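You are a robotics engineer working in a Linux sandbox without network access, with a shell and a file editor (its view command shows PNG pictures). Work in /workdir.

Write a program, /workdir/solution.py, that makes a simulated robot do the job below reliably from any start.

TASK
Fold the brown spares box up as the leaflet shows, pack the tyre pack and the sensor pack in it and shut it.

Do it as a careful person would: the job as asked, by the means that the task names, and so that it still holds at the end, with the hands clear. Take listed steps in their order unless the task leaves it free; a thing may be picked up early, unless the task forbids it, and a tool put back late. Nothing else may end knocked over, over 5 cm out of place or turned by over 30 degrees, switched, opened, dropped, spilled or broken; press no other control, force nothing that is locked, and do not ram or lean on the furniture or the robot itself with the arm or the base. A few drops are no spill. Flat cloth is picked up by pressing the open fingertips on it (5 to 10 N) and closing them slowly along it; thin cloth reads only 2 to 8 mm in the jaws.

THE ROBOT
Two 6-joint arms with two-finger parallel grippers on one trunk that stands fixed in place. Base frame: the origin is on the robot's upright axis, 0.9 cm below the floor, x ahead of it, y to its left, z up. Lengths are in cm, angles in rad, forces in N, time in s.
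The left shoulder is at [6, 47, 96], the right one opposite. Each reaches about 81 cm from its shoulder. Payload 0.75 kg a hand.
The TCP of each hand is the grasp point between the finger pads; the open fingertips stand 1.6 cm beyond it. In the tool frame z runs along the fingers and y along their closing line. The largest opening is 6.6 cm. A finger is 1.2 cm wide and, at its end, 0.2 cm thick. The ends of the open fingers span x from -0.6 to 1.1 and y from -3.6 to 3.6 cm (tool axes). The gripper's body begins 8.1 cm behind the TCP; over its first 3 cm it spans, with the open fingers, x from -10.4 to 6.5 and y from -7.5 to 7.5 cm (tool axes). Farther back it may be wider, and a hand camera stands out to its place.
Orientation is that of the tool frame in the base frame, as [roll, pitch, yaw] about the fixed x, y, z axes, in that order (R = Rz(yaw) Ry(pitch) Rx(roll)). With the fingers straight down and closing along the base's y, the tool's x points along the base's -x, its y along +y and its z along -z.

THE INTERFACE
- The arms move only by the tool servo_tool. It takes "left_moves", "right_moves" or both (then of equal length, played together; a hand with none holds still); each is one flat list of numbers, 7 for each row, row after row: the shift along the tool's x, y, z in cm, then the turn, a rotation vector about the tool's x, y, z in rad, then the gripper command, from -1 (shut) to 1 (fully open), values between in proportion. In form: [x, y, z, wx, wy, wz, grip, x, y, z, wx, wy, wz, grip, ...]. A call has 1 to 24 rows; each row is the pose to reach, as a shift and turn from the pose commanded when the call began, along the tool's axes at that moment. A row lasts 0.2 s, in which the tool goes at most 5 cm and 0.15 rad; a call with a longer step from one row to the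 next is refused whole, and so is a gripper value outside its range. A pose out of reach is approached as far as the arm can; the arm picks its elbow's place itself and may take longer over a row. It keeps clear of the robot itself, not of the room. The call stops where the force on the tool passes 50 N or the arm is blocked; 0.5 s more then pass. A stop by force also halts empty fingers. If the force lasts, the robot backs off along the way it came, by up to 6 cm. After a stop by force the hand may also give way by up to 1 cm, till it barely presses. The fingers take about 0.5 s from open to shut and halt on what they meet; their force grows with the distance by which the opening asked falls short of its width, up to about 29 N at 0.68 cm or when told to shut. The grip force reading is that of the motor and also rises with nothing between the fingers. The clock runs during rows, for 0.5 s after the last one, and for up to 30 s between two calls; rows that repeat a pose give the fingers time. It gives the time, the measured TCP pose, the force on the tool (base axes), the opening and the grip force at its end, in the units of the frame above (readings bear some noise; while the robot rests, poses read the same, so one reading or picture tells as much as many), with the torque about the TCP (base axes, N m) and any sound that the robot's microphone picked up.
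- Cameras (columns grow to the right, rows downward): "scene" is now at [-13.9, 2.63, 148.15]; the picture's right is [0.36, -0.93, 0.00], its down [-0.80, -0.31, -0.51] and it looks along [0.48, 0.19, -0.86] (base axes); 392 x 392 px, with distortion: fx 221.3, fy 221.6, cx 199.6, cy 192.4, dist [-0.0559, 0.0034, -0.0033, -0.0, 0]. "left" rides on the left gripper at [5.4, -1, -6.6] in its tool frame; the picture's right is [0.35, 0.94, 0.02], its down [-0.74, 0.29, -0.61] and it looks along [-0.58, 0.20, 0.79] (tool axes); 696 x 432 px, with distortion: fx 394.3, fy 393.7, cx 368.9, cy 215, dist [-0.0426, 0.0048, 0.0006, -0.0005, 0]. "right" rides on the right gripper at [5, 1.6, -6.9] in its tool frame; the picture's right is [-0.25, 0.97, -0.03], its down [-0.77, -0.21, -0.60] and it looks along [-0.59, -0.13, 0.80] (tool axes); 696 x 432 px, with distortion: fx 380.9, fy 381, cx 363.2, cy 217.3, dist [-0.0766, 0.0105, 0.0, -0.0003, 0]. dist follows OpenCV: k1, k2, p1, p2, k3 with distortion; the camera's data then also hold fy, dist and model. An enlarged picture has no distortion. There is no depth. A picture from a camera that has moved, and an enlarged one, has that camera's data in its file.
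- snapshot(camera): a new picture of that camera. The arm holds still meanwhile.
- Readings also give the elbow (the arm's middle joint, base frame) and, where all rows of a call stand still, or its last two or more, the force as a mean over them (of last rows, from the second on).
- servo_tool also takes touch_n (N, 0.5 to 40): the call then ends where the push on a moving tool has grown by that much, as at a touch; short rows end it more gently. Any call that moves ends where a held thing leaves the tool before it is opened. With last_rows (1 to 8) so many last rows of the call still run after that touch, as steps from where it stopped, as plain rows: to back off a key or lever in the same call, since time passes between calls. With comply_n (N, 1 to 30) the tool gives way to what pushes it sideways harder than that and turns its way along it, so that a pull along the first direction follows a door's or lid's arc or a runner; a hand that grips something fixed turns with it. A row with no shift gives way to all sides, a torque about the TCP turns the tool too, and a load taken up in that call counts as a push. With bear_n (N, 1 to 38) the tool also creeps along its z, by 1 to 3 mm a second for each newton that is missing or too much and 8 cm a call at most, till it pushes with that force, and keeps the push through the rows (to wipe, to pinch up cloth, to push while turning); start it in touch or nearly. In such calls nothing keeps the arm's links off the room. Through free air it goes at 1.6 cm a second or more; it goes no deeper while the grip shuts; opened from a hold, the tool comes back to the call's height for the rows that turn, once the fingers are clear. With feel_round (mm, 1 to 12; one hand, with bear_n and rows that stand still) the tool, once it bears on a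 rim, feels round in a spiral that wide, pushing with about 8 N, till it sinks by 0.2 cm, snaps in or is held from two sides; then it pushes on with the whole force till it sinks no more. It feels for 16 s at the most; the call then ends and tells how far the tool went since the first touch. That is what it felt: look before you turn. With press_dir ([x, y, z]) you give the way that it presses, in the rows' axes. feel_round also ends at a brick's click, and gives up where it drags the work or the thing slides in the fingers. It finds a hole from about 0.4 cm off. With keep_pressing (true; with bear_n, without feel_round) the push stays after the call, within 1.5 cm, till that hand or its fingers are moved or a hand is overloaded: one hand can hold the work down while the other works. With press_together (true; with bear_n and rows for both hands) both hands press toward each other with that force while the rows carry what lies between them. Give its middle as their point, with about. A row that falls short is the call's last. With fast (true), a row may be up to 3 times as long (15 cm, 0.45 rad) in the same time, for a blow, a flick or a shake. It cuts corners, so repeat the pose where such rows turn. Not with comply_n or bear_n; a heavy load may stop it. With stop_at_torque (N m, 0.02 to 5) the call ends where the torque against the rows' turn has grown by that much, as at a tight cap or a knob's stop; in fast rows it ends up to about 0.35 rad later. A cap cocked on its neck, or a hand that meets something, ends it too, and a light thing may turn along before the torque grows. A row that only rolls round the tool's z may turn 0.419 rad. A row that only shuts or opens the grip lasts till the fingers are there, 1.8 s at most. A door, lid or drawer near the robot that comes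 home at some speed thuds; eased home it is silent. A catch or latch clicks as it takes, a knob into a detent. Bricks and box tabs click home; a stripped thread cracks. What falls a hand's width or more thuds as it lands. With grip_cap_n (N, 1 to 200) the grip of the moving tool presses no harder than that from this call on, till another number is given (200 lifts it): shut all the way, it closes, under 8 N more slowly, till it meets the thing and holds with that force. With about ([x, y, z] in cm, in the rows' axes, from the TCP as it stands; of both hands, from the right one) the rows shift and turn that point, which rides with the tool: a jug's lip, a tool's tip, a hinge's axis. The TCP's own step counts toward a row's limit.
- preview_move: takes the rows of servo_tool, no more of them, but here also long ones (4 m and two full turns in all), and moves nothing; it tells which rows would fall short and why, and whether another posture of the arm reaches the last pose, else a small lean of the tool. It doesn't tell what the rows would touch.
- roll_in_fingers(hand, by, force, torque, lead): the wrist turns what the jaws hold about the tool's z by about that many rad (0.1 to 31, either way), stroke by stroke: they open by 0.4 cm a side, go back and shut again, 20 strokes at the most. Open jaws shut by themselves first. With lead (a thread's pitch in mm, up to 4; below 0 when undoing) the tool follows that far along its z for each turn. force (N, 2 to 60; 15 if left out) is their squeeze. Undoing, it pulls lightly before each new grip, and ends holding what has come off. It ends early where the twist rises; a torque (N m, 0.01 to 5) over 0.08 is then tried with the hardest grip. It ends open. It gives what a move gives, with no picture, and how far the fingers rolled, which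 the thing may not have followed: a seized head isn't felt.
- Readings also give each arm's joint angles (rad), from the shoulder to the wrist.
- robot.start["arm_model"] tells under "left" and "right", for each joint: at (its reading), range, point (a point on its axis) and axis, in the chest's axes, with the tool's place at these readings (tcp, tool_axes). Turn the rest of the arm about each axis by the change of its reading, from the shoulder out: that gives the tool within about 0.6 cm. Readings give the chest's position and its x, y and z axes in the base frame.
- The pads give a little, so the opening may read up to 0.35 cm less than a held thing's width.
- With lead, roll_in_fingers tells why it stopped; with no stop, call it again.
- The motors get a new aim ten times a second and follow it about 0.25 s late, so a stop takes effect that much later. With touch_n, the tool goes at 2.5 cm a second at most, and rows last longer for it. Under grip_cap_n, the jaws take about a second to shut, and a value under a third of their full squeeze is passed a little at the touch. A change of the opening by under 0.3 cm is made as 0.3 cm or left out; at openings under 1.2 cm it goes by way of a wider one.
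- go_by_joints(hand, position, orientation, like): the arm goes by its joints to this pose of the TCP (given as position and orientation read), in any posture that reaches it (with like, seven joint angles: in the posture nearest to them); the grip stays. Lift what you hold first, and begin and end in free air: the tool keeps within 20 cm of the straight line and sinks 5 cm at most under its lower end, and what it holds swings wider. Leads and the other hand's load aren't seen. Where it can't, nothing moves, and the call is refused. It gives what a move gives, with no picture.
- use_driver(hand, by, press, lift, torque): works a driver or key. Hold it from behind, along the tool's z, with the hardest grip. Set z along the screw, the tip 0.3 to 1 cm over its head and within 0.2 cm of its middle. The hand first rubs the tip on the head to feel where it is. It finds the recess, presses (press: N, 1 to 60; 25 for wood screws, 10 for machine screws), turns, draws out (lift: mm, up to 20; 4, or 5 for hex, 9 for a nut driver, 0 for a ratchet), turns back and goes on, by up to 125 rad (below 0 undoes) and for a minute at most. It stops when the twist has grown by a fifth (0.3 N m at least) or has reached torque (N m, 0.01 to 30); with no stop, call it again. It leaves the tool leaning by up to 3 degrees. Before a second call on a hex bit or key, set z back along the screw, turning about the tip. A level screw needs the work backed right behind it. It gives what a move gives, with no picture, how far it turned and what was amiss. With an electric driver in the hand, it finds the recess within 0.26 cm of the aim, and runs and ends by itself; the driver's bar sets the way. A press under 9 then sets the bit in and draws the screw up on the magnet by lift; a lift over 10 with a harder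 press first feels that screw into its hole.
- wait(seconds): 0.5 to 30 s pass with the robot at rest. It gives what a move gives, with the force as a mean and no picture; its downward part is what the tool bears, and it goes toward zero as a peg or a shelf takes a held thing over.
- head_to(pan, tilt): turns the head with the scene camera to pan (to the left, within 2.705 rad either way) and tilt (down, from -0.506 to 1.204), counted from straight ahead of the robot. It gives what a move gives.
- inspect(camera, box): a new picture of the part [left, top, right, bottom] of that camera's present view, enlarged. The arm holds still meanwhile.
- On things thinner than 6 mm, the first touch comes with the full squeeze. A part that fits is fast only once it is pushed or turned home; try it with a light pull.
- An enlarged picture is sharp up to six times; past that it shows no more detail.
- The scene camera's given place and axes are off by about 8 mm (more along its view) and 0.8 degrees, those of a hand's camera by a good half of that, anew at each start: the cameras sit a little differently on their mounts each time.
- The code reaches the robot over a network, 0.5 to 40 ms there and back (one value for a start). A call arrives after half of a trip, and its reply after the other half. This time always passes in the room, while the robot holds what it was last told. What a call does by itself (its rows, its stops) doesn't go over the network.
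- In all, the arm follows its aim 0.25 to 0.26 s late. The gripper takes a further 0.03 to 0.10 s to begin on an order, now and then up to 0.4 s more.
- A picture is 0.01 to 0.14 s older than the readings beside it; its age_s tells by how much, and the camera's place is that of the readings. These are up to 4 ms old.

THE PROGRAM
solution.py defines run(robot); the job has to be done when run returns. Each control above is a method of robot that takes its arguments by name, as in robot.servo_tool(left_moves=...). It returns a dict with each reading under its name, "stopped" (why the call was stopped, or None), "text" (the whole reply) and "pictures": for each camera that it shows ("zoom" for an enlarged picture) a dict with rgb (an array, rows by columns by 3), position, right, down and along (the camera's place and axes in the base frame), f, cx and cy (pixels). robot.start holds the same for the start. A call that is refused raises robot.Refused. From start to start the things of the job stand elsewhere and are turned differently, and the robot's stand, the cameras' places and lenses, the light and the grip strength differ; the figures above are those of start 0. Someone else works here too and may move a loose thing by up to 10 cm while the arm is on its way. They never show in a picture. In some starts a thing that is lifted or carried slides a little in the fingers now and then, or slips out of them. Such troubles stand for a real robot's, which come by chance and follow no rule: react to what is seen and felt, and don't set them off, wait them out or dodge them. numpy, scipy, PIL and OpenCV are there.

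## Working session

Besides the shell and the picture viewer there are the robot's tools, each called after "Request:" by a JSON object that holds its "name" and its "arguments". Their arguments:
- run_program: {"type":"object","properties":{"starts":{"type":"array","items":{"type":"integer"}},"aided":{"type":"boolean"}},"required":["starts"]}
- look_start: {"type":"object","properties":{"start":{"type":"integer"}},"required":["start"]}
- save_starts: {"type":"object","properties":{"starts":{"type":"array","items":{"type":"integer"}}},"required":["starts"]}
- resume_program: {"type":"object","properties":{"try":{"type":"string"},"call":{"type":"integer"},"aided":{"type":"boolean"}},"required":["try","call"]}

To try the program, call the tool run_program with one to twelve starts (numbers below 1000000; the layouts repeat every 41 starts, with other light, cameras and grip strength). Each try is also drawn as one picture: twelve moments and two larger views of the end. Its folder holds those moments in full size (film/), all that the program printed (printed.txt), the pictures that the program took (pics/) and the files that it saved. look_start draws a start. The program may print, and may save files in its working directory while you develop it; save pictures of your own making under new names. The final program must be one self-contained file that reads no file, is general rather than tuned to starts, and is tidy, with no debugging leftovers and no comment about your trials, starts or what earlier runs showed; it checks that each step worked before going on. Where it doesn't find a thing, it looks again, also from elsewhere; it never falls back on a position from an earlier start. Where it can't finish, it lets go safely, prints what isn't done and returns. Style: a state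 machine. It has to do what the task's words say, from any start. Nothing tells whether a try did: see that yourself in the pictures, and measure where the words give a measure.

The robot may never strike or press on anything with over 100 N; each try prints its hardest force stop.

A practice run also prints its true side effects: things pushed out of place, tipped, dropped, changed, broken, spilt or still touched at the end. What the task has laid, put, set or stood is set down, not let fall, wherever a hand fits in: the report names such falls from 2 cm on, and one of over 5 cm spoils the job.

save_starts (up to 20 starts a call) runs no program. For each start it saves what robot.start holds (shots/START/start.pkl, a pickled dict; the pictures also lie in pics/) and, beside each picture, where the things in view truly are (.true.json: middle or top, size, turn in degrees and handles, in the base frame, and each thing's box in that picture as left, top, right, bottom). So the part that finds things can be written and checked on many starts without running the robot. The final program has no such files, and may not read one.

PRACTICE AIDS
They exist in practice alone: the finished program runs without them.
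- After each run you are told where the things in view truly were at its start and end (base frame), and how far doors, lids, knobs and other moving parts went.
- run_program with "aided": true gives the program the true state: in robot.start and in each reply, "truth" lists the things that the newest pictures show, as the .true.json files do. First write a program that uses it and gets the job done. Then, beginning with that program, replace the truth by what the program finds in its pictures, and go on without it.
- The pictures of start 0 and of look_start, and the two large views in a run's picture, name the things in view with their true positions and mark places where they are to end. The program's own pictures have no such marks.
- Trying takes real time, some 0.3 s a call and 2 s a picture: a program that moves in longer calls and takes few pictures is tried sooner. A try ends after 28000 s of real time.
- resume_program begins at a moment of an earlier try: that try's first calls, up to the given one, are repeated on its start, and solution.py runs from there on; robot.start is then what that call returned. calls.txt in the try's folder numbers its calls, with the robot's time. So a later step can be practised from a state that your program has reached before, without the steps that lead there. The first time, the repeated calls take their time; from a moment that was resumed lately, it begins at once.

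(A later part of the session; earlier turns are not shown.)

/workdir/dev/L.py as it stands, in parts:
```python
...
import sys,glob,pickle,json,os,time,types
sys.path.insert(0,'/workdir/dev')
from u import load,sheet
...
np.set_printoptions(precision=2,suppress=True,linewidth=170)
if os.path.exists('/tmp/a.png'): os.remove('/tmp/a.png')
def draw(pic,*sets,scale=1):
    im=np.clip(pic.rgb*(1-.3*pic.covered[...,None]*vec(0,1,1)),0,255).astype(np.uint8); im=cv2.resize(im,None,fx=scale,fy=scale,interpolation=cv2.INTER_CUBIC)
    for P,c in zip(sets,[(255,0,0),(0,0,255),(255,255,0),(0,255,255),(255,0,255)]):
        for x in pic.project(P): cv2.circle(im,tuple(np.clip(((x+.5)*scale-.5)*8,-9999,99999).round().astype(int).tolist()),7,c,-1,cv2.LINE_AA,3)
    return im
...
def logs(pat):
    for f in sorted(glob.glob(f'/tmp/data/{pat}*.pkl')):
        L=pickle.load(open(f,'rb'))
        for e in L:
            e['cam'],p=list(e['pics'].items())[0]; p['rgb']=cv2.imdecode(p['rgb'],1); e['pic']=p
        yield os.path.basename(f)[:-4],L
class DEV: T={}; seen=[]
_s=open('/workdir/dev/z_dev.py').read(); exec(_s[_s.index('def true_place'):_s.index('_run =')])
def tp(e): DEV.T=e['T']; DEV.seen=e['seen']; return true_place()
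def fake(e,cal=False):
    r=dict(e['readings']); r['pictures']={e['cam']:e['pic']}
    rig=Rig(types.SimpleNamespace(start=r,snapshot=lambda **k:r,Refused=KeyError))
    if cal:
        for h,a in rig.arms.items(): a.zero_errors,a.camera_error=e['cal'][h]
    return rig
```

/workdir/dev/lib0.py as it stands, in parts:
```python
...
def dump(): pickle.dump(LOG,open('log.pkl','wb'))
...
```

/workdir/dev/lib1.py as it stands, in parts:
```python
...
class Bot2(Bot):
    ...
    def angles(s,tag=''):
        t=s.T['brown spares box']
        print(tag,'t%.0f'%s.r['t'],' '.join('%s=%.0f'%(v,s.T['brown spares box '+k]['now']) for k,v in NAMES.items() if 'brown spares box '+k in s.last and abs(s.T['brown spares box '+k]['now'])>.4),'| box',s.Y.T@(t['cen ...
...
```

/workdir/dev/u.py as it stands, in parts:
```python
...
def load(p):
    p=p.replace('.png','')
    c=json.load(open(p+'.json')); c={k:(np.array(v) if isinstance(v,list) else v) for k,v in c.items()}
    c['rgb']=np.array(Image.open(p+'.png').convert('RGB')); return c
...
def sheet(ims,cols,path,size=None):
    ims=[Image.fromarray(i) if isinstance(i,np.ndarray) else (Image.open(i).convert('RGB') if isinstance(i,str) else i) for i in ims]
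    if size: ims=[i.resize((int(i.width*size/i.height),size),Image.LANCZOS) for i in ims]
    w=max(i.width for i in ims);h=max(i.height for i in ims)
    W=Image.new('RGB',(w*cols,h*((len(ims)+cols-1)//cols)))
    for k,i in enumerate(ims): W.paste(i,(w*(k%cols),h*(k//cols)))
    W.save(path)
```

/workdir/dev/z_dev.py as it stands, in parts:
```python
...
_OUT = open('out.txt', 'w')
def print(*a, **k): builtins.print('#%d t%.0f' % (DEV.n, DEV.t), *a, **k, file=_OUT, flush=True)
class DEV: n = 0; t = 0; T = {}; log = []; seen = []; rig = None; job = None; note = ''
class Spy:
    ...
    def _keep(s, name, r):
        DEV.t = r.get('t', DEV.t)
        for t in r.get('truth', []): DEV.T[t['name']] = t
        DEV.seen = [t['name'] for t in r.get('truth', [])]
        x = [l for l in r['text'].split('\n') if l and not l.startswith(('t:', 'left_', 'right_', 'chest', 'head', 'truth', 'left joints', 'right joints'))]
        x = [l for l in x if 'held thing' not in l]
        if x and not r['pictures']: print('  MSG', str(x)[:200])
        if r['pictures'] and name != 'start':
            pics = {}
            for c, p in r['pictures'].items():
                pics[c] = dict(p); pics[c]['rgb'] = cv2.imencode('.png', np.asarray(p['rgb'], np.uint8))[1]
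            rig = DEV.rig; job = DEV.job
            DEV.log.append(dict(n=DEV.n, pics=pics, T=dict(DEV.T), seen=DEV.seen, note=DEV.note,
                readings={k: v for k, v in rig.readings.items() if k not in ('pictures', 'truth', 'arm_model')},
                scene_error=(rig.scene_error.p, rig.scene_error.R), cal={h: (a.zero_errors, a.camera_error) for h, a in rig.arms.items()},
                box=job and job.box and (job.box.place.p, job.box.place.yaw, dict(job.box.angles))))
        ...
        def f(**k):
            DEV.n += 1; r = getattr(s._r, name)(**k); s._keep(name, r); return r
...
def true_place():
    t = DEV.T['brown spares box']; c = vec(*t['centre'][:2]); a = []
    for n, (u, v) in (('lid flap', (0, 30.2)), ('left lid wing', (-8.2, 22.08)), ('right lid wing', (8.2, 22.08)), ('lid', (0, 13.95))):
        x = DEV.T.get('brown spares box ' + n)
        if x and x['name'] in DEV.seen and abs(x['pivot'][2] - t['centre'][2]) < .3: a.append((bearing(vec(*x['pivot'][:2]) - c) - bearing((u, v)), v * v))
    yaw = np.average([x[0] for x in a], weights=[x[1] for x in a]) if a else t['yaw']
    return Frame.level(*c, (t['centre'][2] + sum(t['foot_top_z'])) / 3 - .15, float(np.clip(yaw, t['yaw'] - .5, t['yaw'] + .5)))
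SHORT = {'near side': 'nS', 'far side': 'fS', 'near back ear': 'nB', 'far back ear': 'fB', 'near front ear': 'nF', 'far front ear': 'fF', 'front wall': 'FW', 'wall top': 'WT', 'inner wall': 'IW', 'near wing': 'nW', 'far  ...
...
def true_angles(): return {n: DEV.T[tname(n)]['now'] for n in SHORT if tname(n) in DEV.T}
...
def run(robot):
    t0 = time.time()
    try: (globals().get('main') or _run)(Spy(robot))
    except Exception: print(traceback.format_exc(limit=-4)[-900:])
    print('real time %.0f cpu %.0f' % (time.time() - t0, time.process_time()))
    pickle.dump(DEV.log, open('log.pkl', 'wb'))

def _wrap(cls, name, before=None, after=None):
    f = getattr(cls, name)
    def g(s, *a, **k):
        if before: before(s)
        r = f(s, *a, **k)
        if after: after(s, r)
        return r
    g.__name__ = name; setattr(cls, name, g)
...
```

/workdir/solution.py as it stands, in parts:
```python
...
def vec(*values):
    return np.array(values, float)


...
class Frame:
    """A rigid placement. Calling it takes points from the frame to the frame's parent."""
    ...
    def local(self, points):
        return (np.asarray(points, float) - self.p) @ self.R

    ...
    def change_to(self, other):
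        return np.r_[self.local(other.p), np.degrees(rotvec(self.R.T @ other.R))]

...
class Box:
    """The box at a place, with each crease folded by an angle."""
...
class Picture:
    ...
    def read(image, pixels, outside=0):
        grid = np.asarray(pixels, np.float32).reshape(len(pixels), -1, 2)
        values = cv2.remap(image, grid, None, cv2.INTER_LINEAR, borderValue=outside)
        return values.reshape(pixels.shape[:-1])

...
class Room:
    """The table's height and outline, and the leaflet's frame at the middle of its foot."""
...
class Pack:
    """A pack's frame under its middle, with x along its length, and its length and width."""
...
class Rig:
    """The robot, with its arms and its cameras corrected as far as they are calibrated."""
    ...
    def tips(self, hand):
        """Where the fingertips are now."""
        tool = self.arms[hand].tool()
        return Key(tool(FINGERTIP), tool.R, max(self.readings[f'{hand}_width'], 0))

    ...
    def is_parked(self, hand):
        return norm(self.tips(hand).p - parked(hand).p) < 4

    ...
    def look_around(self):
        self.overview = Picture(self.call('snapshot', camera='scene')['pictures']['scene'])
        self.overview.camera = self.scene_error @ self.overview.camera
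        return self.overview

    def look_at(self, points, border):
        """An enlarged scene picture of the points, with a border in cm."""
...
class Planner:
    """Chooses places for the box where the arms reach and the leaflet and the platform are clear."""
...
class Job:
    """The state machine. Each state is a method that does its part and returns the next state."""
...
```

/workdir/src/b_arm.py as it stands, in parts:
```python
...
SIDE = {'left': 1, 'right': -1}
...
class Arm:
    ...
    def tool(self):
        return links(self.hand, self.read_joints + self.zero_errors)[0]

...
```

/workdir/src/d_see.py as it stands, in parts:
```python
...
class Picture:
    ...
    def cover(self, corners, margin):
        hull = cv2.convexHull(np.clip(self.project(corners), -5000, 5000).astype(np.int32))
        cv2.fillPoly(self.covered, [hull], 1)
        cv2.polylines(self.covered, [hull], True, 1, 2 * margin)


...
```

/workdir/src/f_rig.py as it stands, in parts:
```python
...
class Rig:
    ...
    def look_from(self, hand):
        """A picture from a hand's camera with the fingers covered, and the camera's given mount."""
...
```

```bash
cd /workdir; dev/o
```

```text
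== 058_start18
#16 t18 one view is left out: the blank is not clear in the picture
#26 t30 one view is left out: the blank is not clear in the picture
#67 t78 one view is left out: the blank is not clear in the picture
#76 t87 cal [-0.45  0.13 -0.08 -0.08]
#76 t87 leaflet [72.  0.] -6
#78 t87 at 39.4 3.5 6 > far side
#100 t140 fS=85 fB=-8 fF=-8 at 39.4 3.6 7 > near side
#122 t186 nS=87 nB=-13 nF=-13 at 39.7 3.6 8 > near back ear
#129 t199   MSG ['stops so far: 1, the hardest at 50 N', 'stopped in row 15 (left hand): the force on the tool passed its limit at 50 N (the readings are from after the stop); the commanded pose is now the measured o
#129 t199 fold: stopped in row 15 (left hand): the force on the tool passed its limit at 50 N (the readings are from after the stop); the commanded pose is now the measured one
#130 t203   MSG ['stops so far: 1, the hardest at 50 N']
#131 t206   MSG ['stops so far: 1, the hardest at 50 N']
#132 t208   MSG ['stops so far: 1, the hardest at 50 N']
#133 t210   MSG ['stops so far: 1, the hardest at 50 N']
#138 t210 nB=13 at 43.6 1.3 -3 > near back ear
#139 t213   MSG ['stops so far: 1, the hardest at 50 N']
#140 t214   MSG ['stops so far: 1, the hardest at 50 N']
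#141 t216   MSG ['stops so far: 1, the hardest at 50 N']
#142 t218   MSG ['stops so far: 1, the hardest at 50 N']
#144 t220   MSG ['stops so far: 1, the hardest at 50 N']
#145 t224   MSG ['stops so far: 1, the hardest at 50 N']
#146 t227   MSG ['stops so far: 1, the hardest at 50 N']
#147 t230   MSG ['stops so far: 1, the hardest at 50 N']
#148 t233   MSG ['stops so far: 1, the hardest at 50 N']
#149 t234   MSG ['stops so far: 1, the hardest at 50 N']
#150 t236   MSG ['stops so far: 1, the hardest at 50 N']
#154 t236 nS=74 nB=90 > near side
#155 t238   MSG ['stops so far: 1, the hardest at 50 N']
#156 t240   MSG ['stops so far: 1, the hardest at 50 N']
#157 t242   MSG ['stops so far: 1, the hardest at 50 N']
#158 t244   MSG ['stops so far: 1, the hardest at 50 N']
#160 t246   MSG ['stops so far: 1, the hardest at 50 N']
#161 t247   MSG ['stops so far: 1, the hardest at 50 N']
#162 t252   MSG ['stops so far: 1, the hardest at 50 N']
#163 t264   MSG ['stops so far: 1, the hardest at 50 N']
#164 t267   MSG ['stops so far: 1, the hardest at 50 N']
#165 t270   MSG ['stops so far: 1, the hardest at 50 N']
#166 t272   MSG ['stops so far: 1, the hardest at 50 N']
#167 t273   MSG ['stops so far: 1, the hardest at 50 N']
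#171 t273 nS=87 at 44.1 1.6 -1 > far back ear
#172 t276   MSG ['stops so far: 1, the hardest at 50 N']
#173 t277   MSG ['stops so far: 1, the hardest at 50 N']
#174 t279   MSG ['stops so far: 1, the hardest at 50 N']
#175 t281   MSG ['stops so far: 1, the hardest at 50 N']
#177 t283   MSG ['stops so far: 1, the hardest at 50 N']
#178 t287   MSG ['stops so far: 1, the hardest at 50 N']
#179 t290   MSG ['stops so far: 1, the hardest at 50 N']
#180 t294   MSG ['stops so far: 1, the hardest at 50 N']
#181 t296   MSG ['stops so far: 1, the hardest at 50 N']
#182 t298   MSG ['stops so far: 1, the hardest at 50 N']
#183 t300   MSG ['stops so far: 1, the hardest at 50 N']
#187 t300 fS=76 fB=88 > clear s[ 40. -24.]
#188 t302   MSG ['stops so far: 1, the hardest at 50 N']
#189 t303   MSG ['stops so far: 1, the hardest at 50 N']
#192 t304   MSG ['stops so far: 1, the hardest at 50 N']
#193 t305   MSG ['stops so far: 1, the hardest at 50 N']
#194 t308   MSG ['stops so far: 1, the hardest at 50 N']
#195 t310   MSG ['stops so far: 1, the hardest at 50 N']
#196 t312   MSG ['stops so far: 1, the hardest at 50 N']
#198 t312 > shift 40 -4 0
#199 t314   MSG ['stops so far: 1, the hardest at 50 N']
#200 t315   MSG ['stops so far: 1, the hardest at 50 N']
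#201 t317   MSG ['stops so far: 1, the hardest at 50 N']
#202 t319   MSG ['stops so far: 1, the hardest at 50 N']
#203 t320   MSG ['stops so far: 1, the hardest at 50 N']
#204 t322   MSG ['stops so far: 1, the hardest at 50 N']
#206 t325   MSG ['stops so far: 1, the hardest at 50 N']
#207 t327   MSG ['stops so far: 1, the hardest at 50 N']
#208 t329   MSG ['stops so far: 1, the hardest at 50 N']
#209 t331   MSG ['stops so far: 1, the hardest at 50 N']
#210 t333   MSG ['stops so far: 1, the hardest at 50 N']
#214 t333 at 41.0 -3.1 -1 > far side
#215 t336   MSG ['stops so far: 1, the hardest at 50 N']
#216 t337   MSG ['stops so far: 1, the hardest at 50 N']
#217 t339   MSG ['stops so far: 1, the hardest at 50 N']
#218 t341   MSG ['stops so far: 1, the hardest at 50 N']
#220 t343   MSG ['stops so far: 1, the hardest at 50 N']
#221 t344   MSG ['stops so far: 1, the hardest at 50 N']
#222 t349   MSG ['stops so far: 1, the hardest at 50 N']
#223 t362   MSG ['stops so far: 1, the hardest at 50 N']
#224 t365   MSG ['stops so far: 1, the hardest at 50 N']
#225 t367   MSG ['stops so far: 1, the hardest at 50 N']
#226 t369   MSG ['stops so far: 1, the hardest at 50 N']
#227 t371   MSG ['stops so far: 1, the hardest at 50 N']
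#231 t371 fS=86 at 40.1 -3.5 -6 > near front ear
#232 t373   MSG ['stops so far: 1, the hardest at 50 N']
#233 t375   MSG ['stops so far: 1, the hardest at 50 N']
#234 t377   MSG ['stops so far: 1, the hardest at 50 N']
#235 t378   MSG ['stops so far: 1, the hardest at 50 N']
#237 t380   MSG ['stops so far: 1, the hardest at 50 N']
#238 t384   MSG ['stops so far: 1, the hardest at 50 N']
#239 t388   MSG ['stops so far: 1, the hardest at 50 N']
#240 t391   MSG ['stops so far: 1, the hardest at 50 N']
#241 t393   MSG ['stops so far: 1, the hardest at 50 N']
#242 t395   MSG ['stops so far: 1, the hardest at 50 N']
#243 t397   MSG ['stops so far: 1, the hardest at 50 N']
#246 t397 nS=84 nF=85 > far front ear
#247 t399   MSG ['stops so far: 1, the hardest at 50 N']
#248 t401   MSG ['stops so far: 1, the hardest at 50 N']
#249 t403   MSG ['stops so far: 1, the hardest at 50 N']
#250 t404   MSG ['stops so far: 1, the hardest at 50 N']
#252 t406   MSG ['stops so far: 1, the hardest at 50 N']
#253 t410   MSG ['stops so far: 1, the hardest at 50 N']
#254 t414   MSG ['stops so far: 1, the hardest at 50 N']
#255 t417   MSG ['stops so far: 1, the hardest at 50 N']
#256 t419   MSG ['stops so far: 1, the hardest at 50 N']
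#257 t421   MSG ['stops so far: 1, the hardest at 50 N']
#258 t423   MSG ['stops so far: 1, the hardest at 50 N']
#262 t423 fS=80 fF=82 > far side
#263 t425   MSG ['stops so far: 1, the hardest at 50 N']
#264 t427   MSG ['stops so far: 1, the hardest at 50 N']
#265 t429   MSG ['stops so far: 1, the hardest at 50 N']
#266 t431   MSG ['stops so far: 1, the hardest at 50 N']
#268 t432   MSG ['stops so far: 1, the hardest at 50 N']
#269 t434   MSG ['stops so far: 1, the hardest at 50 N']
#270 t438   MSG ['stops so far: 1, the hardest at 50 N']
#271 t451   MSG ['stops so far: 1, the hardest at 50 N']
#272 t454   MSG ['stops so far: 1, the hardest at 50 N']
#273 t457   MSG ['stops so far: 1, the hardest at 50 N']
#274 t458   MSG ['stops so far: 1, the hardest at 50 N']
#275 t460   MSG ['stops so far: 1, the hardest at 50 N']
#279 t460 fS=86 at 39.1 -3.8 -12 > inner wall
#280 t462   MSG ['stops so far: 1, the hardest at 50 N']
#281 t464   MSG ['stops so far: 1, the hardest at 50 N']
#282 t466   MSG ['stops so far: 1, the hardest at 50 N']
#283 t468   MSG ['stops so far: 1, the hardest at 50 N']
#285 t469   MSG ['stops so far: 1, the hardest at 50 N']
#286 t471   MSG ['stops so far: 1, the hardest at 50 N']
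#287 t472   MSG ['stops so far: 1, the hardest at 50 N']
#288 t476   MSG ['stops so far: 1, the hardest at 50 N']
#289 t478   MSG ['stops so far: 1, the hardest at 50 N']
#290 t481   MSG ['stops so far: 1, the hardest at 50 N']
#291 t485   MSG ['stops so far: 1, the hardest at 50 N']
#292 t487   MSG ['stops so far: 1, the hardest at 50 N']
#293 t490   MSG ['stops so far: 1, the hardest at 50 N']
#294 t492   MSG ['stops so far: 1, the hardest at 50 N']
#295 t493   MSG ['stops so far: 1, the hardest at 50 N']
#298 t493 WT=13 IW=56 > front wall
#299 t495   MSG ['stops so far: 1, the hardest at 50 N']
#300 t497   MSG ['stops so far: 1, the hardest at 50 N']
#301 t499   MSG ['stops so far: 1, the hardest at 50 N']
#302 t501   MSG ['stops so far: 1, the hardest at 50 N']
#304 t503   MSG ['stops so far: 1, the hardest at 50 N']
#305 t505   MSG ['stops so far: 1, the hardest at 50 N']
#306 t506   MSG ['stops so far: 1, the hardest at 50 N']
#307 t509   MSG ['stops so far: 1, the hardest at 50 N']
#308 t512   MSG ['stops so far: 1, the hardest at 50 N']
#309 t514   MSG ['stops so far: 1, the hardest at 50 N']
#310 t516   MSG ['stops so far: 1, the hardest at 50 N']
#311 t518   MSG ['stops so far: 1, the hardest at 50 N']
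#314 t518 FW=19 > roll
#315 t520   MSG ['stops so far: 1, the hardest at 50 N']
#316 t521   MSG ['stops so far: 1, the hardest at 50 N']
#317 t523   MSG ['stops so far: 1, the hardest at 50 N']
#318 t526   MSG ['stops so far: 1, the hardest at 50 N']
#320 t528   MSG ['stops so far: 1, the hardest at 50 N']
#321 t529   MSG ['stops so far: 1, the hardest at 50 N']
#322 t531   MSG ['stops so far: 1, the hardest at 50 N']
#323 t533   MSG ['stops so far: 1, the hardest at 50 N']
#324 t534   MSG ['stops so far: 1, the hardest at 50 N']
#325 t535   MSG ['stops so far: 1, the hardest at 50 N']
#326 t536   MSG ['stops so far: 1, the hardest at 50 N']
#327 t538   MSG ['stops so far: 1, the hardest at 50 N']
#328 t539   MSG ['stops so far: 1, the hardest at 50 N']
#329 t541   MSG ['stops so far: 1, the hardest at 50 N']
#330 t542   MSG ['stops so far: 1, the hardest at 50 N']
#331 t543   MSG ['stops so far: 1, the hardest at 50 N']
#332 t545   MSG ['stops so far: 1, the hardest at 50 N']
#333 t546   MSG ['stops so far: 1, the hardest at 50 N']
#334 t548   MSG ['stops so far: 1, the hardest at 50 N']
#335 t549   MSG ['stops so far: 1, the hardest at 50 N']
#336 t550   MSG ['stops so far: 1, the hardest at 50 N']
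#337 t555   MSG ['stops so far: 1, the hardest at 50 N']
#338 t557   MSG ['stops so far: 1, the hardest at 50 N']
#339 t559   MSG ['stops so far: 1, the hardest at 50 N']
#340 t561   MSG ['stops so far: 1, the hardest at 50 N']
#343 t561 nS=87 FW=50 WT=17 IW=70 > roll
#344 t563   MSG ['stops so far: 1, the hardest at 50 N']
#345 t565   MSG ['stops so far: 1, the hardest at 50 N']
#346 t567   MSG ['stops so far: 1, the hardest at 50 N']
#347 t569   MSG ['stops so far: 1, the hardest at 50 N']
#349 t571   MSG ['stops so far: 1, the hardest at 50 N']
#350 t572   MSG ['stops so far: 1, the hardest at 50 N']
#351 t574   MSG ['stops so far: 1, the hardest at 50 N']
#352 t576   MSG ['stops so far: 1, the hardest at 50 N']
#353 t577   MSG ['stops so far: 1, the hardest at 50 N']
#354 t578   MSG ['stops so far: 1, the hardest at 50 N']
#355 t580   MSG ['stops so far: 1, the hardest at 50 N']
#356 t582   MSG ['stops so far: 1, the hardest at 50 N']
#357 t584   MSG ['stops so far: 1, the hardest at 50 N']
#358 t585   MSG ['stops so far: 1, the hardest at 50 N']
#359 t586   MSG ['stops so far: 1, the hardest at 50 N']
#360 t588   MSG ['stops so far: 1, the hardest at 50 N']
#361 t589   MSG ['stops so far: 2, the hardest at 50 N', 'stopped in row 5 (right hand): the force on the tool passed its limit at 50 N (the readings are from after the stop); the commanded pose is now the measured o
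#361 t589 fold: stopped in row 5 (right hand): the force on the tool passed its limit at 50 N (the readings are from after the stop); the commanded pose is now the measured one
#362 t592   MSG ['stops so far: 2, the hardest at 50 N']
#363 t596   MSG ['stops so far: 2, the hardest at 50 N']
#364 t598   MSG ['stops so far: 2, the hardest at 50 N']
#365 t599   MSG ['stops so far: 2, the hardest at 50 N']
#368 t599 nS=76 fS=76 nF=90 fF=90 FW=59 IW=67 at 39.9 -2.4 -11 ERR[0.17 0.21 0.35] > far side
#369 t602   MSG ['stops so far: 2, the hardest at 50 N']
#370 t603   MSG ['stops so far: 2, the hardest at 50 N']
#371 t605   MSG ['stops so far: 2, the hardest at 50 N']
#372 t607   MSG ['stops so far: 2, the hardest at 50 N']
#374 t609   MSG ['stops so far: 2, the hardest at 50 N']
#375 t610   MSG ['stops so far: 2, the hardest at 50 N']
#376 t615   MSG ['stops so far: 2, the hardest at 50 N']
#377 t628   MSG ['stops so far: 2, the hardest at 50 N']
#378 t631   MSG ['stops so far: 2, the hardest at 50 N']
#379 t633   MSG ['stops so far: 2, the hardest at 50 N']
#380 t635   MSG ['stops so far: 2, the hardest at 50 N']
#381 t637   MSG ['stops so far: 2, the hardest at 50 N']
#385 t637 fS=86 FW=45 IW=70 at 39.1 -2.8 -17 > shift 40 -4 0
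#386 t639   MSG ['stops so far: 2, the hardest at 50 N']
#387 t640   MSG ['stops so far: 2, the hardest at 50 N']
#388 t642   MSG ['stops so far: 2, the hardest at 50 N']
#389 t644   MSG ['stops so far: 2, the hardest at 50 N']
#390 t645   MSG ['stops so far: 2, the hardest at 50 N']
#391 t647   MSG ['stops so far: 2, the hardest at 50 N']
#393 t650   MSG ['stops so far: 2, the hardest at 50 N']
#394 t652   MSG ['stops so far: 2, the hardest at 50 N']
#395 t654   MSG ['stops so far: 2, the hardest at 50 N']
#396 t656   MSG ['stops so far: 2, the hardest at 50 N']
#397 t658   MSG ['stops so far: 2, the hardest at 50 N']
#399 t658 WT=18(14) IW=70(60) at 39.1 -3.7 -12 > near side
#400 t660   MSG ['stops so far: 2, the hardest at 50 N']
#401 t661   MSG ['stops so far: 2, the hardest at 50 N']
#402 t663   MSG ['stops so far: 2, the hardest at 50 N']
#403 t665   MSG ['stops so far: 2, the hardest at 50 N']
#405 t667   MSG ['stops so far: 2, the hardest at 50 N']
#406 t668   MSG ['stops so far: 2, the hardest at 50 N']
#407 t672   MSG ['stops so far: 3, the hardest at 50 N', 'stopped in row 20 (left hand): the force on the tool passed its limit at 50 N (the readings are from after the stop); the commanded pose is now the measured o
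#407 t672 fold: stopped in row 20 (left hand): the force on the tool passed its limit at 50 N (the readings are from after the stop); the commanded pose is now the measured one
#408 t676   MSG ['stops so far: 3, the hardest at 50 N']
#409 t679   MSG ['stops so far: 3, the hardest at 50 N']
#410 t681   MSG ['stops so far: 3, the hardest at 50 N']
#411 t683   MSG ['stops so far: 3, the hardest at 50 N']
#415 t683 nS=88 WT=14 IW=60 at 40.0 -4.7 -18 > roll
#416 t685   MSG ['stops so far: 3, the hardest at 50 N']
#417 t686   MSG ['stops so far: 3, the hardest at 50 N']
#418 t688   MSG ['stops so far: 3, the hardest at 50 N']
#419 t691   MSG ['stops so far: 3, the hardest at 50 N']
#421 t693   MSG ['stops so far: 3, the hardest at 50 N']
#422 t694   MSG ['stops so far: 3, the hardest at 50 N']
#423 t696   MSG ['stops so far: 3, the hardest at 50 N']
#424 t698   MSG ['stops so far: 3, the hardest at 50 N']
#425 t699   MSG ['stops so far: 3, the hardest at 50 N']
#426 t700   MSG ['stops so far: 3, the hardest at 50 N']
#427 t702   MSG ['stops so far: 3, the hardest at 50 N']
#428 t704   MSG ['stops so far: 3, the hardest at 50 N']
#429 t705   MSG ['stops so far: 3, the hardest at 50 N']
#430 t706   MSG ['stops so far: 3, the hardest at 50 N']
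#431 t708   MSG ['stops so far: 3, the hardest at 50 N']
#432 t709   MSG ['stops so far: 3, the hardest at 50 N']
#433 t710   MSG ['stops so far: 3, the hardest at 50 N']
#434 t712   MSG ['stops so far: 3, the hardest at 50 N']
#435 t713   MSG ['stops so far: 3, the hardest at 50 N']
#436 t714   MSG ['stops so far: 3, the hardest at 50 N']
#437 t715   MSG ['stops so far: 3, the hardest at 50 N']
#438 t717   MSG ['stops so far: 3, the hardest at 50 N']
#439 t721   MSG ['stops so far: 3, the hardest at 50 N']
#440 t723   MSG ['stops so far: 3, the hardest at 50 N']
#441 t725   MSG ['stops so far: 3, the hardest at 50 N']
#442 t727   MSG ['stops so far: 3, the hardest at 50 N']
#445 t727 nB=82 FW=59 WT=26 IW=73 at 40.1 -5.3 -17 ERR[0.02 0.22 0.08] > shift 36 -4 -6
#446 t729   MSG ['stops so far: 3, the hardest at 50 N']
#447 t730   MSG ['stops so far: 3, the hardest at 50 N']
#448 t732   MSG ['stops so far: 3, the hardest at 50 N']
#449 t734   MSG ['stops so far: 3, the hardest at 50 N']
#450 t736   MSG ['stops so far: 3, the hardest at 50 N']
#451 t737   MSG ['stops so far: 3, the hardest at 50 N']
#453 t740   MSG ['stops so far: 3, the hardest at 50 N']
#454 t742   MSG ['stops so far: 3, the hardest at 50 N']
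#455 t744   MSG ['stops so far: 3, the hardest at 50 N']
#456 t746   MSG ['stops so far: 3, the hardest at 50 N']
#457 t748   MSG ['stops so far: 3, the hardest at 50 N']
#461 t748 FW=59(51) at 36.9 -4.5 -9 ERR[ 0.1  -0.41  0.21] > near back ear
#462 t751   MSG ['stops so far: 3, the hardest at 50 N']
#463 t753   MSG ['stops so far: 3, the hardest at 50 N']
#464 t755   MSG ['stops so far: 3, the hardest at 50 N']
#465 t756   MSG ['stops so far: 3, the hardest at 50 N']
#466 t756 fold: the box has moved
#467 t760   MSG ['stops so far: 3, the hardest at 50 N']
#468 t763   MSG ['stops so far: 3, the hardest at 50 N']
#469 t765   MSG ['stops so far: 3, the hardest at 50 N']
#470 t767   MSG ['stops so far: 3, the hardest at 50 N']
#474 t767 nF=86 fF=85 FW=45 at 35.7 -6.1 -11 ERR[ 0.02  0.27 -0.02] > near back ear
#475 t769   MSG ['stops so far: 3, the hardest at 50 N']
#476 t771   MSG ['stops so far: 3, the hardest at 50 N']
#477 t773   MSG ['stops so far: 3, the hardest at 50 N']
#478 t775   MSG ['stops so far: 3, the hardest at 50 N']
#480 t776   MSG ['stops so far: 3, the hardest at 50 N']
#481 t779   MSG ['stops so far: 3, the hardest at 50 N']
#482 t782   MSG ['stops so far: 3, the hardest at 50 N']
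#483 t786   MSG ['stops so far: 3, the hardest at 50 N']
#484 t789   MSG ['stops so far: 3, the hardest at 50 N']
#485 t791   MSG ['stops so far: 3, the hardest at 50 N']
#486 t793   MSG ['stops so far: 3, the hardest at 50 N']
#490 t793 nS=74 nB=96 fF=88 FW=38 at 35.6 -6.5 -12 ERR[-0.   -0.25 -0.06] > shift 40 -4 0
#491 t795   MSG ['stops so far: 3, the hardest at 50 N']
#492 t796   MSG ['stops so far: 3, the hardest at 50 N']
#493 t798   MSG ['stops so far: 3, the hardest at 50 N']
#494 t800   MSG ['stops so far: 3, the hardest at 50 N']
#495 t801   MSG ['stops so far: 3, the hardest at 50 N']
#496 t803   MSG ['stops so far: 3, the hardest at 50 N']
#498 t806   MSG ['stops so far: 3, the hardest at 50 N']
#499 t808   MSG ['stops so far: 3, the hardest at 50 N']
#500 t810   MSG ['stops so far: 3, the hardest at 50 N']
#501 t812   MSG ['stops so far: 3, the hardest at 50 N']
#502 t814   MSG ['stops so far: 3, the hardest at 50 N']
#506 t814 WT=26(23) IW=73(66) at 39.0 -3.6 -5 > near side
#507 t817   MSG ['stops so far: 3, the hardest at 50 N']
#508 t818   MSG ['stops so far: 3, the hardest at 50 N']
#509 t821   MSG ['stops so far: 3, the hardest at 50 N']
#510 t822   MSG ['stops so far: 3, the hardest at 50 N']
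#512 t824   MSG ['stops so far: 3, the hardest at 50 N']
#513 t825   MSG ['stops so far: 3, the hardest at 50 N']
#514 t830   MSG ['stops so far: 3, the hardest at 50 N']
#515 t843   MSG ['stops so far: 3, the hardest at 50 N']
#516 t846   MSG ['stops so far: 3, the hardest at 50 N']
#517 t848   MSG ['stops so far: 3, the hardest at 50 N']
#518 t850   MSG ['stops so far: 3, the hardest at 50 N']
#519 t852   MSG ['stops so far: 3, the hardest at 50 N']
#523 t852 nS=86 WT=21 IW=61 at 40.0 -2.8 4 > roll
#524 t854   MSG ['stops so far: 3, the hardest at 50 N']
#525 t856   MSG ['stops so far: 3, the hardest at 50 N']
#526 t858   MSG ['stops so far: 3, the hardest at 50 N']
#527 t860   MSG ['stops so far: 3, the hardest at 50 N']
#529 t862   MSG ['stops so far: 3, the hardest at 50 N']
#530 t863   MSG ['stops so far: 3, the hardest at 50 N']
#531 t865   MSG ['stops so far: 3, the hardest at 50 N']
#532 t867   MSG ['stops so far: 3, the hardest at 50 N']
#533 t868   MSG ['stops so far: 3, the hardest at 50 N']
#534 t869   MSG ['stops so far: 3, the hardest at 50 N']
#535 t871   MSG ['stops so far: 3, the hardest at 50 N']
#536 t874   MSG ['stops so far: 3, the hardest at 50 N']
#537 t875   MSG ['stops so far: 3, the hardest at 50 N']
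#538 t877   MSG ['stops so far: 3, the hardest at 50 N']
#539 t878   MSG ['stops so far: 3, the hardest at 50 N']
#540 t880   MSG ['stops so far: 3, the hardest at 50 N']
#541 t881   MSG ['stops so far: 3, the hardest at 50 N']
#542 t882   MSG ['stops so far: 3, the hardest at 50 N']
#543 t884   MSG ['stops so far: 3, the hardest at 50 N']
#544 t885   MSG ['stops so far: 3, the hardest at 50 N']
#545 t887   MSG ['stops so far: 3, the hardest at 50 N']
#546 t888   MSG ['stops so far: 3, the hardest at 50 N']
#547 t888   MSG ['stops so far: 3, the hardest at 50 N']
#548 t889   MSG ['stops so far: 3, the hardest at 50 N']
#549 t893   MSG ['stops so far: 3, the hardest at 50 N']
#550 t896   MSG ['stops so far: 3, the hardest at 50 N']
#551 t897   MSG ['stops so far: 3, the hardest at 50 N']
#552 t899   MSG ['stops so far: 3, the hardest at 50 N']
#555 t899 nB=81 nF=89 FW=51 WT=27 IW=73 at 40.6 -3.5 5 > near back ear
#556 t901   MSG ['stops so far: 3, the hardest at 50 N']
#557 t903   MSG ['stops so far: 3, the hardest at 50 N']
#558 t904   MSG ['stops so far: 3, the hardest at 50 N']
#559 t906   MSG ['stops so far: 3, the hardest at 50 N']
#561 t908   MSG ['stops so far: 3, the hardest at 50 N']
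#562 t910   MSG ['stops so far: 3, the hardest at 50 N']
#563 t914   MSG ['stops so far: 3, the hardest at 50 N']
#564 t917   MSG ['stops so far: 3, the hardest at 50 N']
#565 t919   MSG ['stops so far: 3, the hardest at 50 N']
#566 t921   MSG ['stops so far: 3, the hardest at 50 N']
#567 t923   MSG ['stops so far: 3, the hardest at 50 N']
#571 t923 nB=100 FW=46 > roll
#572 t925   MSG ['stops so far: 3, the hardest at 50 N']
#573 t926   MSG ['stops so far: 3, the hardest at 50 N']
#574 t928   MSG ['stops so far: 3, the hardest at 50 N']
#575 t930   MSG ['stops so far: 3, the hardest at 50 N']
#577 t932   MSG ['stops so far: 3, the hardest at 50 N']
#578 t934   MSG ['stops so far: 3, the hardest at 50 N']
#579 t936   MSG ['stops so far: 3, the hardest at 50 N']
#580 t937   MSG ['stops so far: 3, the hardest at 50 N']
#581 t938   MSG ['stops so far: 3, the hardest at 50 N']
#582 t939   MSG ['stops so far: 3, the hardest at 50 N']
#583 t941   MSG ['stops so far: 3, the hardest at 50 N']
#584 t943   MSG ['stops so far: 3, the hardest at 50 N']
#585 t944   MSG ['stops so far: 3, the hardest at 50 N']
#586 t946   MSG ['stops so far: 3, the hardest at 50 N']
#587 t947   MSG ['stops so far: 3, the hardest at 50 N']
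#588 t948   MSG ['stops so far: 3, the hardest at 50 N']
#589 t950   MSG ['stops so far: 3, the hardest at 50 N']
#590 t951   MSG ['stops so far: 3, the hardest at 50 N']
#591 t952   MSG ['stops so far: 3, the hardest at 50 N']
#592 t954   MSG ['stops so far: 3, the hardest at 50 N']
#593 t954   MSG ['stops so far: 3, the hardest at 50 N']
#594 t955   MSG ['stops so far: 3, the hardest at 50 N']
#595 t959   MSG ['stops so far: 3, the hardest at 50 N']
#596 t962   MSG ['stops so far: 3, the hardest at 50 N']
#597 t964   MSG ['stops so far: 3, the hardest at 50 N']
#598 t965   MSG ['stops so far: 3, the hardest at 50 N']
#601 t965 nB=80 FW=51 at 40.9 -4.5 6 > near back ear
#602 t967   MSG ['stops so far: 3, the hardest at 50 N']
#603 t969   MSG ['stops so far: 3, the hardest at 50 N']
#604 t971   MSG ['stops so far: 3, the hardest at 50 N']
#605 t973   MSG ['stops so far: 3, the hardest at 50 N']
#607 t974   MSG ['stops so far: 3, the hardest at 50 N']
#608 t977   MSG ['stops so far: 3, the hardest at 50 N']
#609 t980   MSG ['stops so far: 3, the hardest at 50 N']
#610 t983   MSG ['stops so far: 3, the hardest at 50 N']
#611 t986   MSG ['stops so far: 3, the hardest at 50 N']
#612 t987   MSG ['stops so far: 3, the hardest at 50 N']
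#613 t989   MSG ['stops so far: 3, the hardest at 50 N']
#617 t989 nB=100 FW=47 > roll
#618 t991   MSG ['stops so far: 3, the hardest at 50 N']
#619 t993   MSG ['stops so far: 3, the hardest at 50 N']
#620 t995   MSG ['stops so far: 3, the hardest at 50 N']
#621 t997   MSG ['stops so far: 3, the hardest at 50 N']
#623 t999   MSG ['stops so far: 3, the hardest at 50 N']
#624 t1000   MSG ['stops so far: 3, the hardest at 50 N']
#625 t1002   MSG ['stops so far: 3, the hardest at 50 N']
#626 t1003   MSG ['stops so far: 4, the hardest at 51 N', 'stopped in row 5 (left hand): the force on the tool passed its limit at 51 N (the readings are from after the stop); the commanded pose is now the measured on
#626 t1003 fold: stopped in row 5 (left hand): the force on the tool passed its limit at 51 N (the readings are from after the stop); the commanded pose is now the measured one
#627 t1007   MSG ['stops so far: 4, the hardest at 51 N']
#628 t1010   MSG ['stops so far: 4, the hardest at 51 N']
#629 t1012   MSG ['stops so far: 4, the hardest at 51 N']
#630 t1014   MSG ['stops so far: 4, the hardest at 51 N']
#633 t1014 nB=95 FW=51 at 40.6 -3.7 6 ERR[0.02 0.21 0.01] > roll
#633 t1014 Stopped, because "roll" was tried too often. Not done: roll, lock, near wing, far wing, flap, lid, back wall, shut, sensor pack, tyre pack.
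#633 t1014 real time 1022 cpu 32
```

```bash
cd /workdir; python3 - <<'E'
p='dev/z_dev.py'; s=open(p).read()
s=s.replace("x = [l for l in x if 'held thing' not in l]","x = [l for l in x if 'held thing' not in l and not l.startswith(('stops so far', 'stopped in'))]")
s=s.replace("def print(*a, **k): builtins.print('#%d t%.0f' % (DEV.n, DEV.t), *a, **k, file=_OUT, flush=True)",
"def print(*a): builtins.print('#%d' % DEV.n, re.sub(r' \\(the readings are.*', '', ' '.join(map(str, a))), file=_OUT, flush=True)")
s=s.replace("class DEV: n = 0;","class Halt(BaseException): pass\nclass DEV: states = {}; resume = None; until = None; film = (); halt = False; n = 0;")
s=s.replace("    except Exception: print(traceback","    except Halt: pass\n    except Exception: print(traceback")
s=s.replace("    pickle.dump(DEV.log, open('log.pkl', 'wb'))","    pickle.dump(DEV.log, open('log.pkl', 'wb')); pickle.dump(DEV.states, open('states.pkl', 'wb'))")
s=s.replace("print('real time %.0f cpu %.0f' % (time.time() - t0, time.process_time()))","print('sim %.0f real %.0f cpu %.0f' % (DEV.t, time.time() - t0, time.process_time()))")
s+='''

def _f(f): return f and (f.p, f.R)
def save_state(s):
    r = s.rig
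    DEV.states[DEV.n] = pickle.dumps(dict(arms={h: (a.zero_errors, a.camera_error) for h, a in r.arms.items()}, se=_f(r.scene_error),
        room=(r.room.height, r.room.table, _f(r.room.leaflet)), box=(_f(s.box.place), s.box.angles), clicks=r.clicks, locked=s.locked,
        packs={n: (_f(p.place), p.size) for n, p in s.packs.items()}, tries=dict(s.tries), off=_f(DEV.off), T=DEV.T,
        creasing={n: vars(c) for n, c in s.creasing.items()}))
def load_state(s):
    d = pickle.loads(DEV.resume); r = s.rig; DEV.resume = None
    for h, a in r.arms.items(): a.zero_errors, a.camera_error = d['arms'][h]
    r.scene_error = Frame(*d['se']); r.room = Room(*d['room'][:2], Frame(*d['room'][2])); s.box = Box(Frame(*d['box'][0]), d['box'][1])
    r.clicks = d['clicks']; s.locked = d['locked']; s.packs = {n: Pack(Frame(*f), z) for n, (f, z) in d['packs'].items()}
    DEV.off = d['off'] and Frame(*d['off']); DEV.T = {**d['T'], **DEV.T}
    r.look_around(); s.planner = Planner(r.room)
    return s.decide
_survey = Job.survey
def survey(s): return load_state(s) if DEV.resume else _survey(s)
Job.survey = survey
def _until(s, r):
    if DEV.until and DEV.until(s): raise Halt
_wrap(Job, 'decide', before=save_state, after=_until)
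def shot(s, tag='', box=None):
    DEV.note = ('film', tag); j = DEV.job
    s.look_at(j.box.place(np.array(DEV.view or [[-12, -17, 0], [12, 14, 7]], float)), 0)
    T = true_angles(); o = []
    for n, k in SHORT.items():
        if n in T and abs(T[n] - DEV.shown.get(n, j.box.angles[n])) > 2: DEV.shown[n] = T[n]; o.append('%s=%.0f' % (k, T[n]))
    if DEV.off:
        e = j.box.place.change_to(DEV.off @ true_place())[[0, 1, 5]]
        if abs(e - DEV.shown.get('e', 0)).max() > .3: o.append('moved%s' % e.round(1)); DEV.shown['e'] = e
    for h, a in s.arms.items():
        if a.key and not s.is_parked(h) and h[0] in tag:
            o.append('%s d%s F%s' % (h[0], ((s.tips(h).p - a.key.p) @ j.box.place.R).round(1), (vec(*s.readings[h + '_force']) @ j.box.place.R).round().astype(int)))
    print('   ', *o)
DEV.view = None; DEV.shown = {}; DEV.rows = 24
_follow = Rig.follow
def follow(s, step):
    global ROWS_PER_CALL
    on = DEV.job.planner and (DEV.state in DEV.film or DEV.state == 'fold' and DEV.job.fold_name in DEV.film)
    if not on: return _follow(s, step)
    ROWS_PER_CALL = DEV.rows; c = s.call
    def call(name, **k):
        r = c(name, **k)
        if name == 'servo_tool' and (DEV.only is None or DEV.only in step.paths) and min(DEV.job.box.place.local(s.tips(h).p)[2] for h in step.paths) < DEV.below: shot(s, ''.join(h[0] for h in step.paths) * (DEV.rows == 24))
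        return r
    s.call = call
    try: _follow(s, step)
    finally: del s.call; ROWS_PER_CALL = 24
Rig.follow = follow; DEV.only = None; DEV.below = 8
_ct = Job.count_try
def count_try(s, state):
    DEV.state = state; DEV.shown = {}
    if state == 'recover' and DEV.halt: shot(s.rig, 'lr'); raise Halt
    _ct(s, state)
Job.count_try = count_try
'''
open(p,'w').write(s)
E
cat > dev/rs <<'E'
#!/usr/bin/env python3
# rs run call 'python settings' [extra files]: a dev build that goes on from a saved state (run '-' for none)
import sys,glob,pickle,subprocess
run,call,code,*extra=sys.argv[1:]
subprocess.run(['/workdir/dev/mk','dev',*extra])
with open('/workdir/solution.py','a') as f:
    if run!='-':
        d=glob.glob(f'/workdir/runs/{run}*')[0]; g=glob.glob(f'/tmp/data/{run}*.st') or [d+'/states.pkl']; S=pickle.load(open(g[0],'rb'))
        f.write(f'\nDEV.resume={S[int(call)]!r}\nDEV.n={call}\n'); print(d)
    f.write('\n'+code+'\n')
E
chmod +x dev/rs
cat > dev/o <<'E'
#!/bin/bash
# o [n] [lines]: print out.txt of the last n runs, and keep their logs in /tmp/data
mkdir -p /tmp/data
for r in $(ls -d /workdir/runs/* | tail -${1:-1}); do b=$(basename $r); echo "== $b"; [ -f $r/log.pkl ] && mv $r/log.pkl /tmp/data/$b.pkl; [ -f $r/states.pkl ] && mv $r/states.pkl /tmp/data/$b.st; cut -c1-220 $r/out.txt | head -${2:-70}; done
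E
cat > dev/f <<'E'
#!/usr/bin/env python3
# f run [cols] [size] [slice] [note]: contact sheet of a run's film pictures
import sys; sys.path.insert(0,'/workdir/dev')
from L import *
a=sys.argv[1:]+[None]*5; S=int(a[2] or 300); ims=[]
for name,Lg in logs(a[0]):
    E=[e for e in Lg if e['note'] and e['note'][0]==(a[4] or 'film')]
    if a[3]: E=eval('E['+a[3]+']') if ':' in a[3] else [e for e in E if e['n'] in eval(a[3]+',')]
    for e in E:
        im=cv2.resize(e['pic']['rgb'],(S,S),interpolation=cv2.INTER_AREA if S<392 else cv2.INTER_CUBIC); cv2.putText(im,str(e['n']),(3,14),0,.5,(255,255,0)); ims.append(im)
sheet(ims,int(a[1] or 5),'/tmp/a.png'); print(len(ims))
E
chmod +x dev/f; ls dev; grep -n "def ear" -A22 dev/s*.py | tail -60 | cut -c1-200; sed -n 120,132p runs/058_start18/calls.txt | cut -c1-150
```

```text
L.py
c1.py
e1.py
e2.py
e3.py
f
fit0.py
lib0.py
lib1.py
lib2.py
mk
o
o2
p1.py
plat.pkl
r.py
r_full.py
rooms.pkl
rs
s1.py
s2.py
s3.py
s4.py
s5.py
s6.py
t1.py
t2.py
t3.py
t4.py
t5.py
u.py
v.py
x1.py
x2.py
z_dev.py
dev/s2.py:1:def ear(b,s,e,top=148,al=87,hold=3,ht=1.2,nudge=False):
dev/s2.py-2-    h='left' if e>0 else 'right'; R=hand(-90*e,35)
dev/s2.py-3-    n=np.array([-s*sind(al),0,cosd(al)]); H=np.array([s*(8.65+ht*cosd(al)),8.3*e,.15+ht*sind(al)]); E=np.array([0,e,0.])
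dev/s2.py-4-    def at(a,gap=.45,T=0,r=4.7):
dev/s2.py-5-        m=sind(a)*E-cosd(a)*n
dev/s2.py-6-        return K(H+r*(cosd(a)*E+sind(a)*n)+gap*m,R,0,-m*T)
dev/s2.py-7-    k=at(-18,1.2); b.fly(h,K([*k.p[:2],9],k.R)); b.do(h,k,hold=0)
dev/s2.py-8-    b.do(h,[at(a,.45,1.5) for a in np.arange(-10,91,10)]+[at(a,.4,1.5) for a in np.linspace(100,top,5)],'top'); b.wait(hold)
dev/s2.py-9-    b.do(h,[at(a,.8) for a in np.linspace(top-10,60,6)]+[K([*at(60,1).p[:2],9],k.R)],'free')
dev/s2.py-10-    if nudge:
dev/s2.py-11-        b.do(h,[K([s*12,e*5,8],R),K([s*12,e*5,4],R),K([s*9.2,e*5,4],R,0,[-2*s,0,0])],'nudge',hold=3)
dev/s2.py-12-        b.do(h,[K([s*12,e*5,4],R),K([s*12,e*5,9],R)],'free')
120 186.4 s inspect
121 186.4 s inspect
122 186.4 s inspect
123 188.5 s go_by_joints
124 190.0 s servo_tool
125 191.9 s servo_tool
126 194.0 s go_by_joints
127 194.0 s inspect
128 195.9 s servo_tool
129 199.3 s servo_tool
130 202.6 s servo_tool
131 205.9 s servo_tool
132 208.0 s go_by_joints
```

```bash
cd /workdir; cut -c1-200 runs/056_start2/out.txt; cat > /tmp/t3.py <<'E'
import sys; sys.path.insert(0,'/workdir/dev')
from L import *
ims=[]
def cov(rig,hand,p):
    half=rig.tips(hand).opening/2; t=rig.arms[hand].tool(); p.covered[:]=0
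    secs=[((-.6,1.1),(half,half+.3),1.6),((-1.6,2.0),(half,half+2.4),-3.4),((-2,2.4),(half,half*.6+4),-5)]
    for side in (1,-1):
        for a,b in zip(secs,secs[1:]):
            f=np.array([*itertools.product(a[0],a[1],(a[2],)),*itertools.product(b[0],b[1],(b[2],))]); p.cover(t(f*(1,side,1)),10)
for pat in ('056_start2','057'):
  for name,Lg in logs(pat):
    for hand in SIDE:
        E=[e for e in Lg if e['cam']==hand][1:]
        e=E[1]; e['pic']['rgb']=np.percentile([x['pic']['rgb'] for x in E],80,axis=0)
        rig=fake(e); p,m=rig.look_from(hand); cov(rig,hand,p); ims.append(draw(p))
sheet(ims,2,'/tmp/a.png',330)
E
python3 /tmp/t3.py
```

```text
#5 t4 survey [-0.68 -0.88 -0.88  0.    0.    0.56] 0.6904761904761905 [51.  24.8 74. ] 6.000000000000001
#16 t17 one view is left out: go_by_joints was refused: it found no way there; nothing moved
#17 t17 one view is left out: go_by_joints was refused: it found no way there; nothing moved
#18 t17 one view is left out: go_by_joints was refused: it found no way there; nothing moved
#21 t20 one view is left out: the blank is not clear in the picture
#22 t20 one view is left out: go_by_joints was refused: it found no way there; nothing moved
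#62 t65 Traceback (most recent call last):
  File "solution.py", line 1034, in run
    try: (globals().get('main') or _run)(Spy(robot))
         ~~~~~~~~~~~~~~~~~~~~~~~~~~~~~~~^^^^^^^^^^^^
  File "solution.py", line 1047, in main
    box=calibrate(rig,box); print('cal',true_place().change_to(box.place))
  File "solution.py", line 989, in calibrate
    raise Trouble('the views of the blank disagree')
<run_path>.Trouble: the views of the blank disagree

#62 t65 real time 54 cpu 7
```

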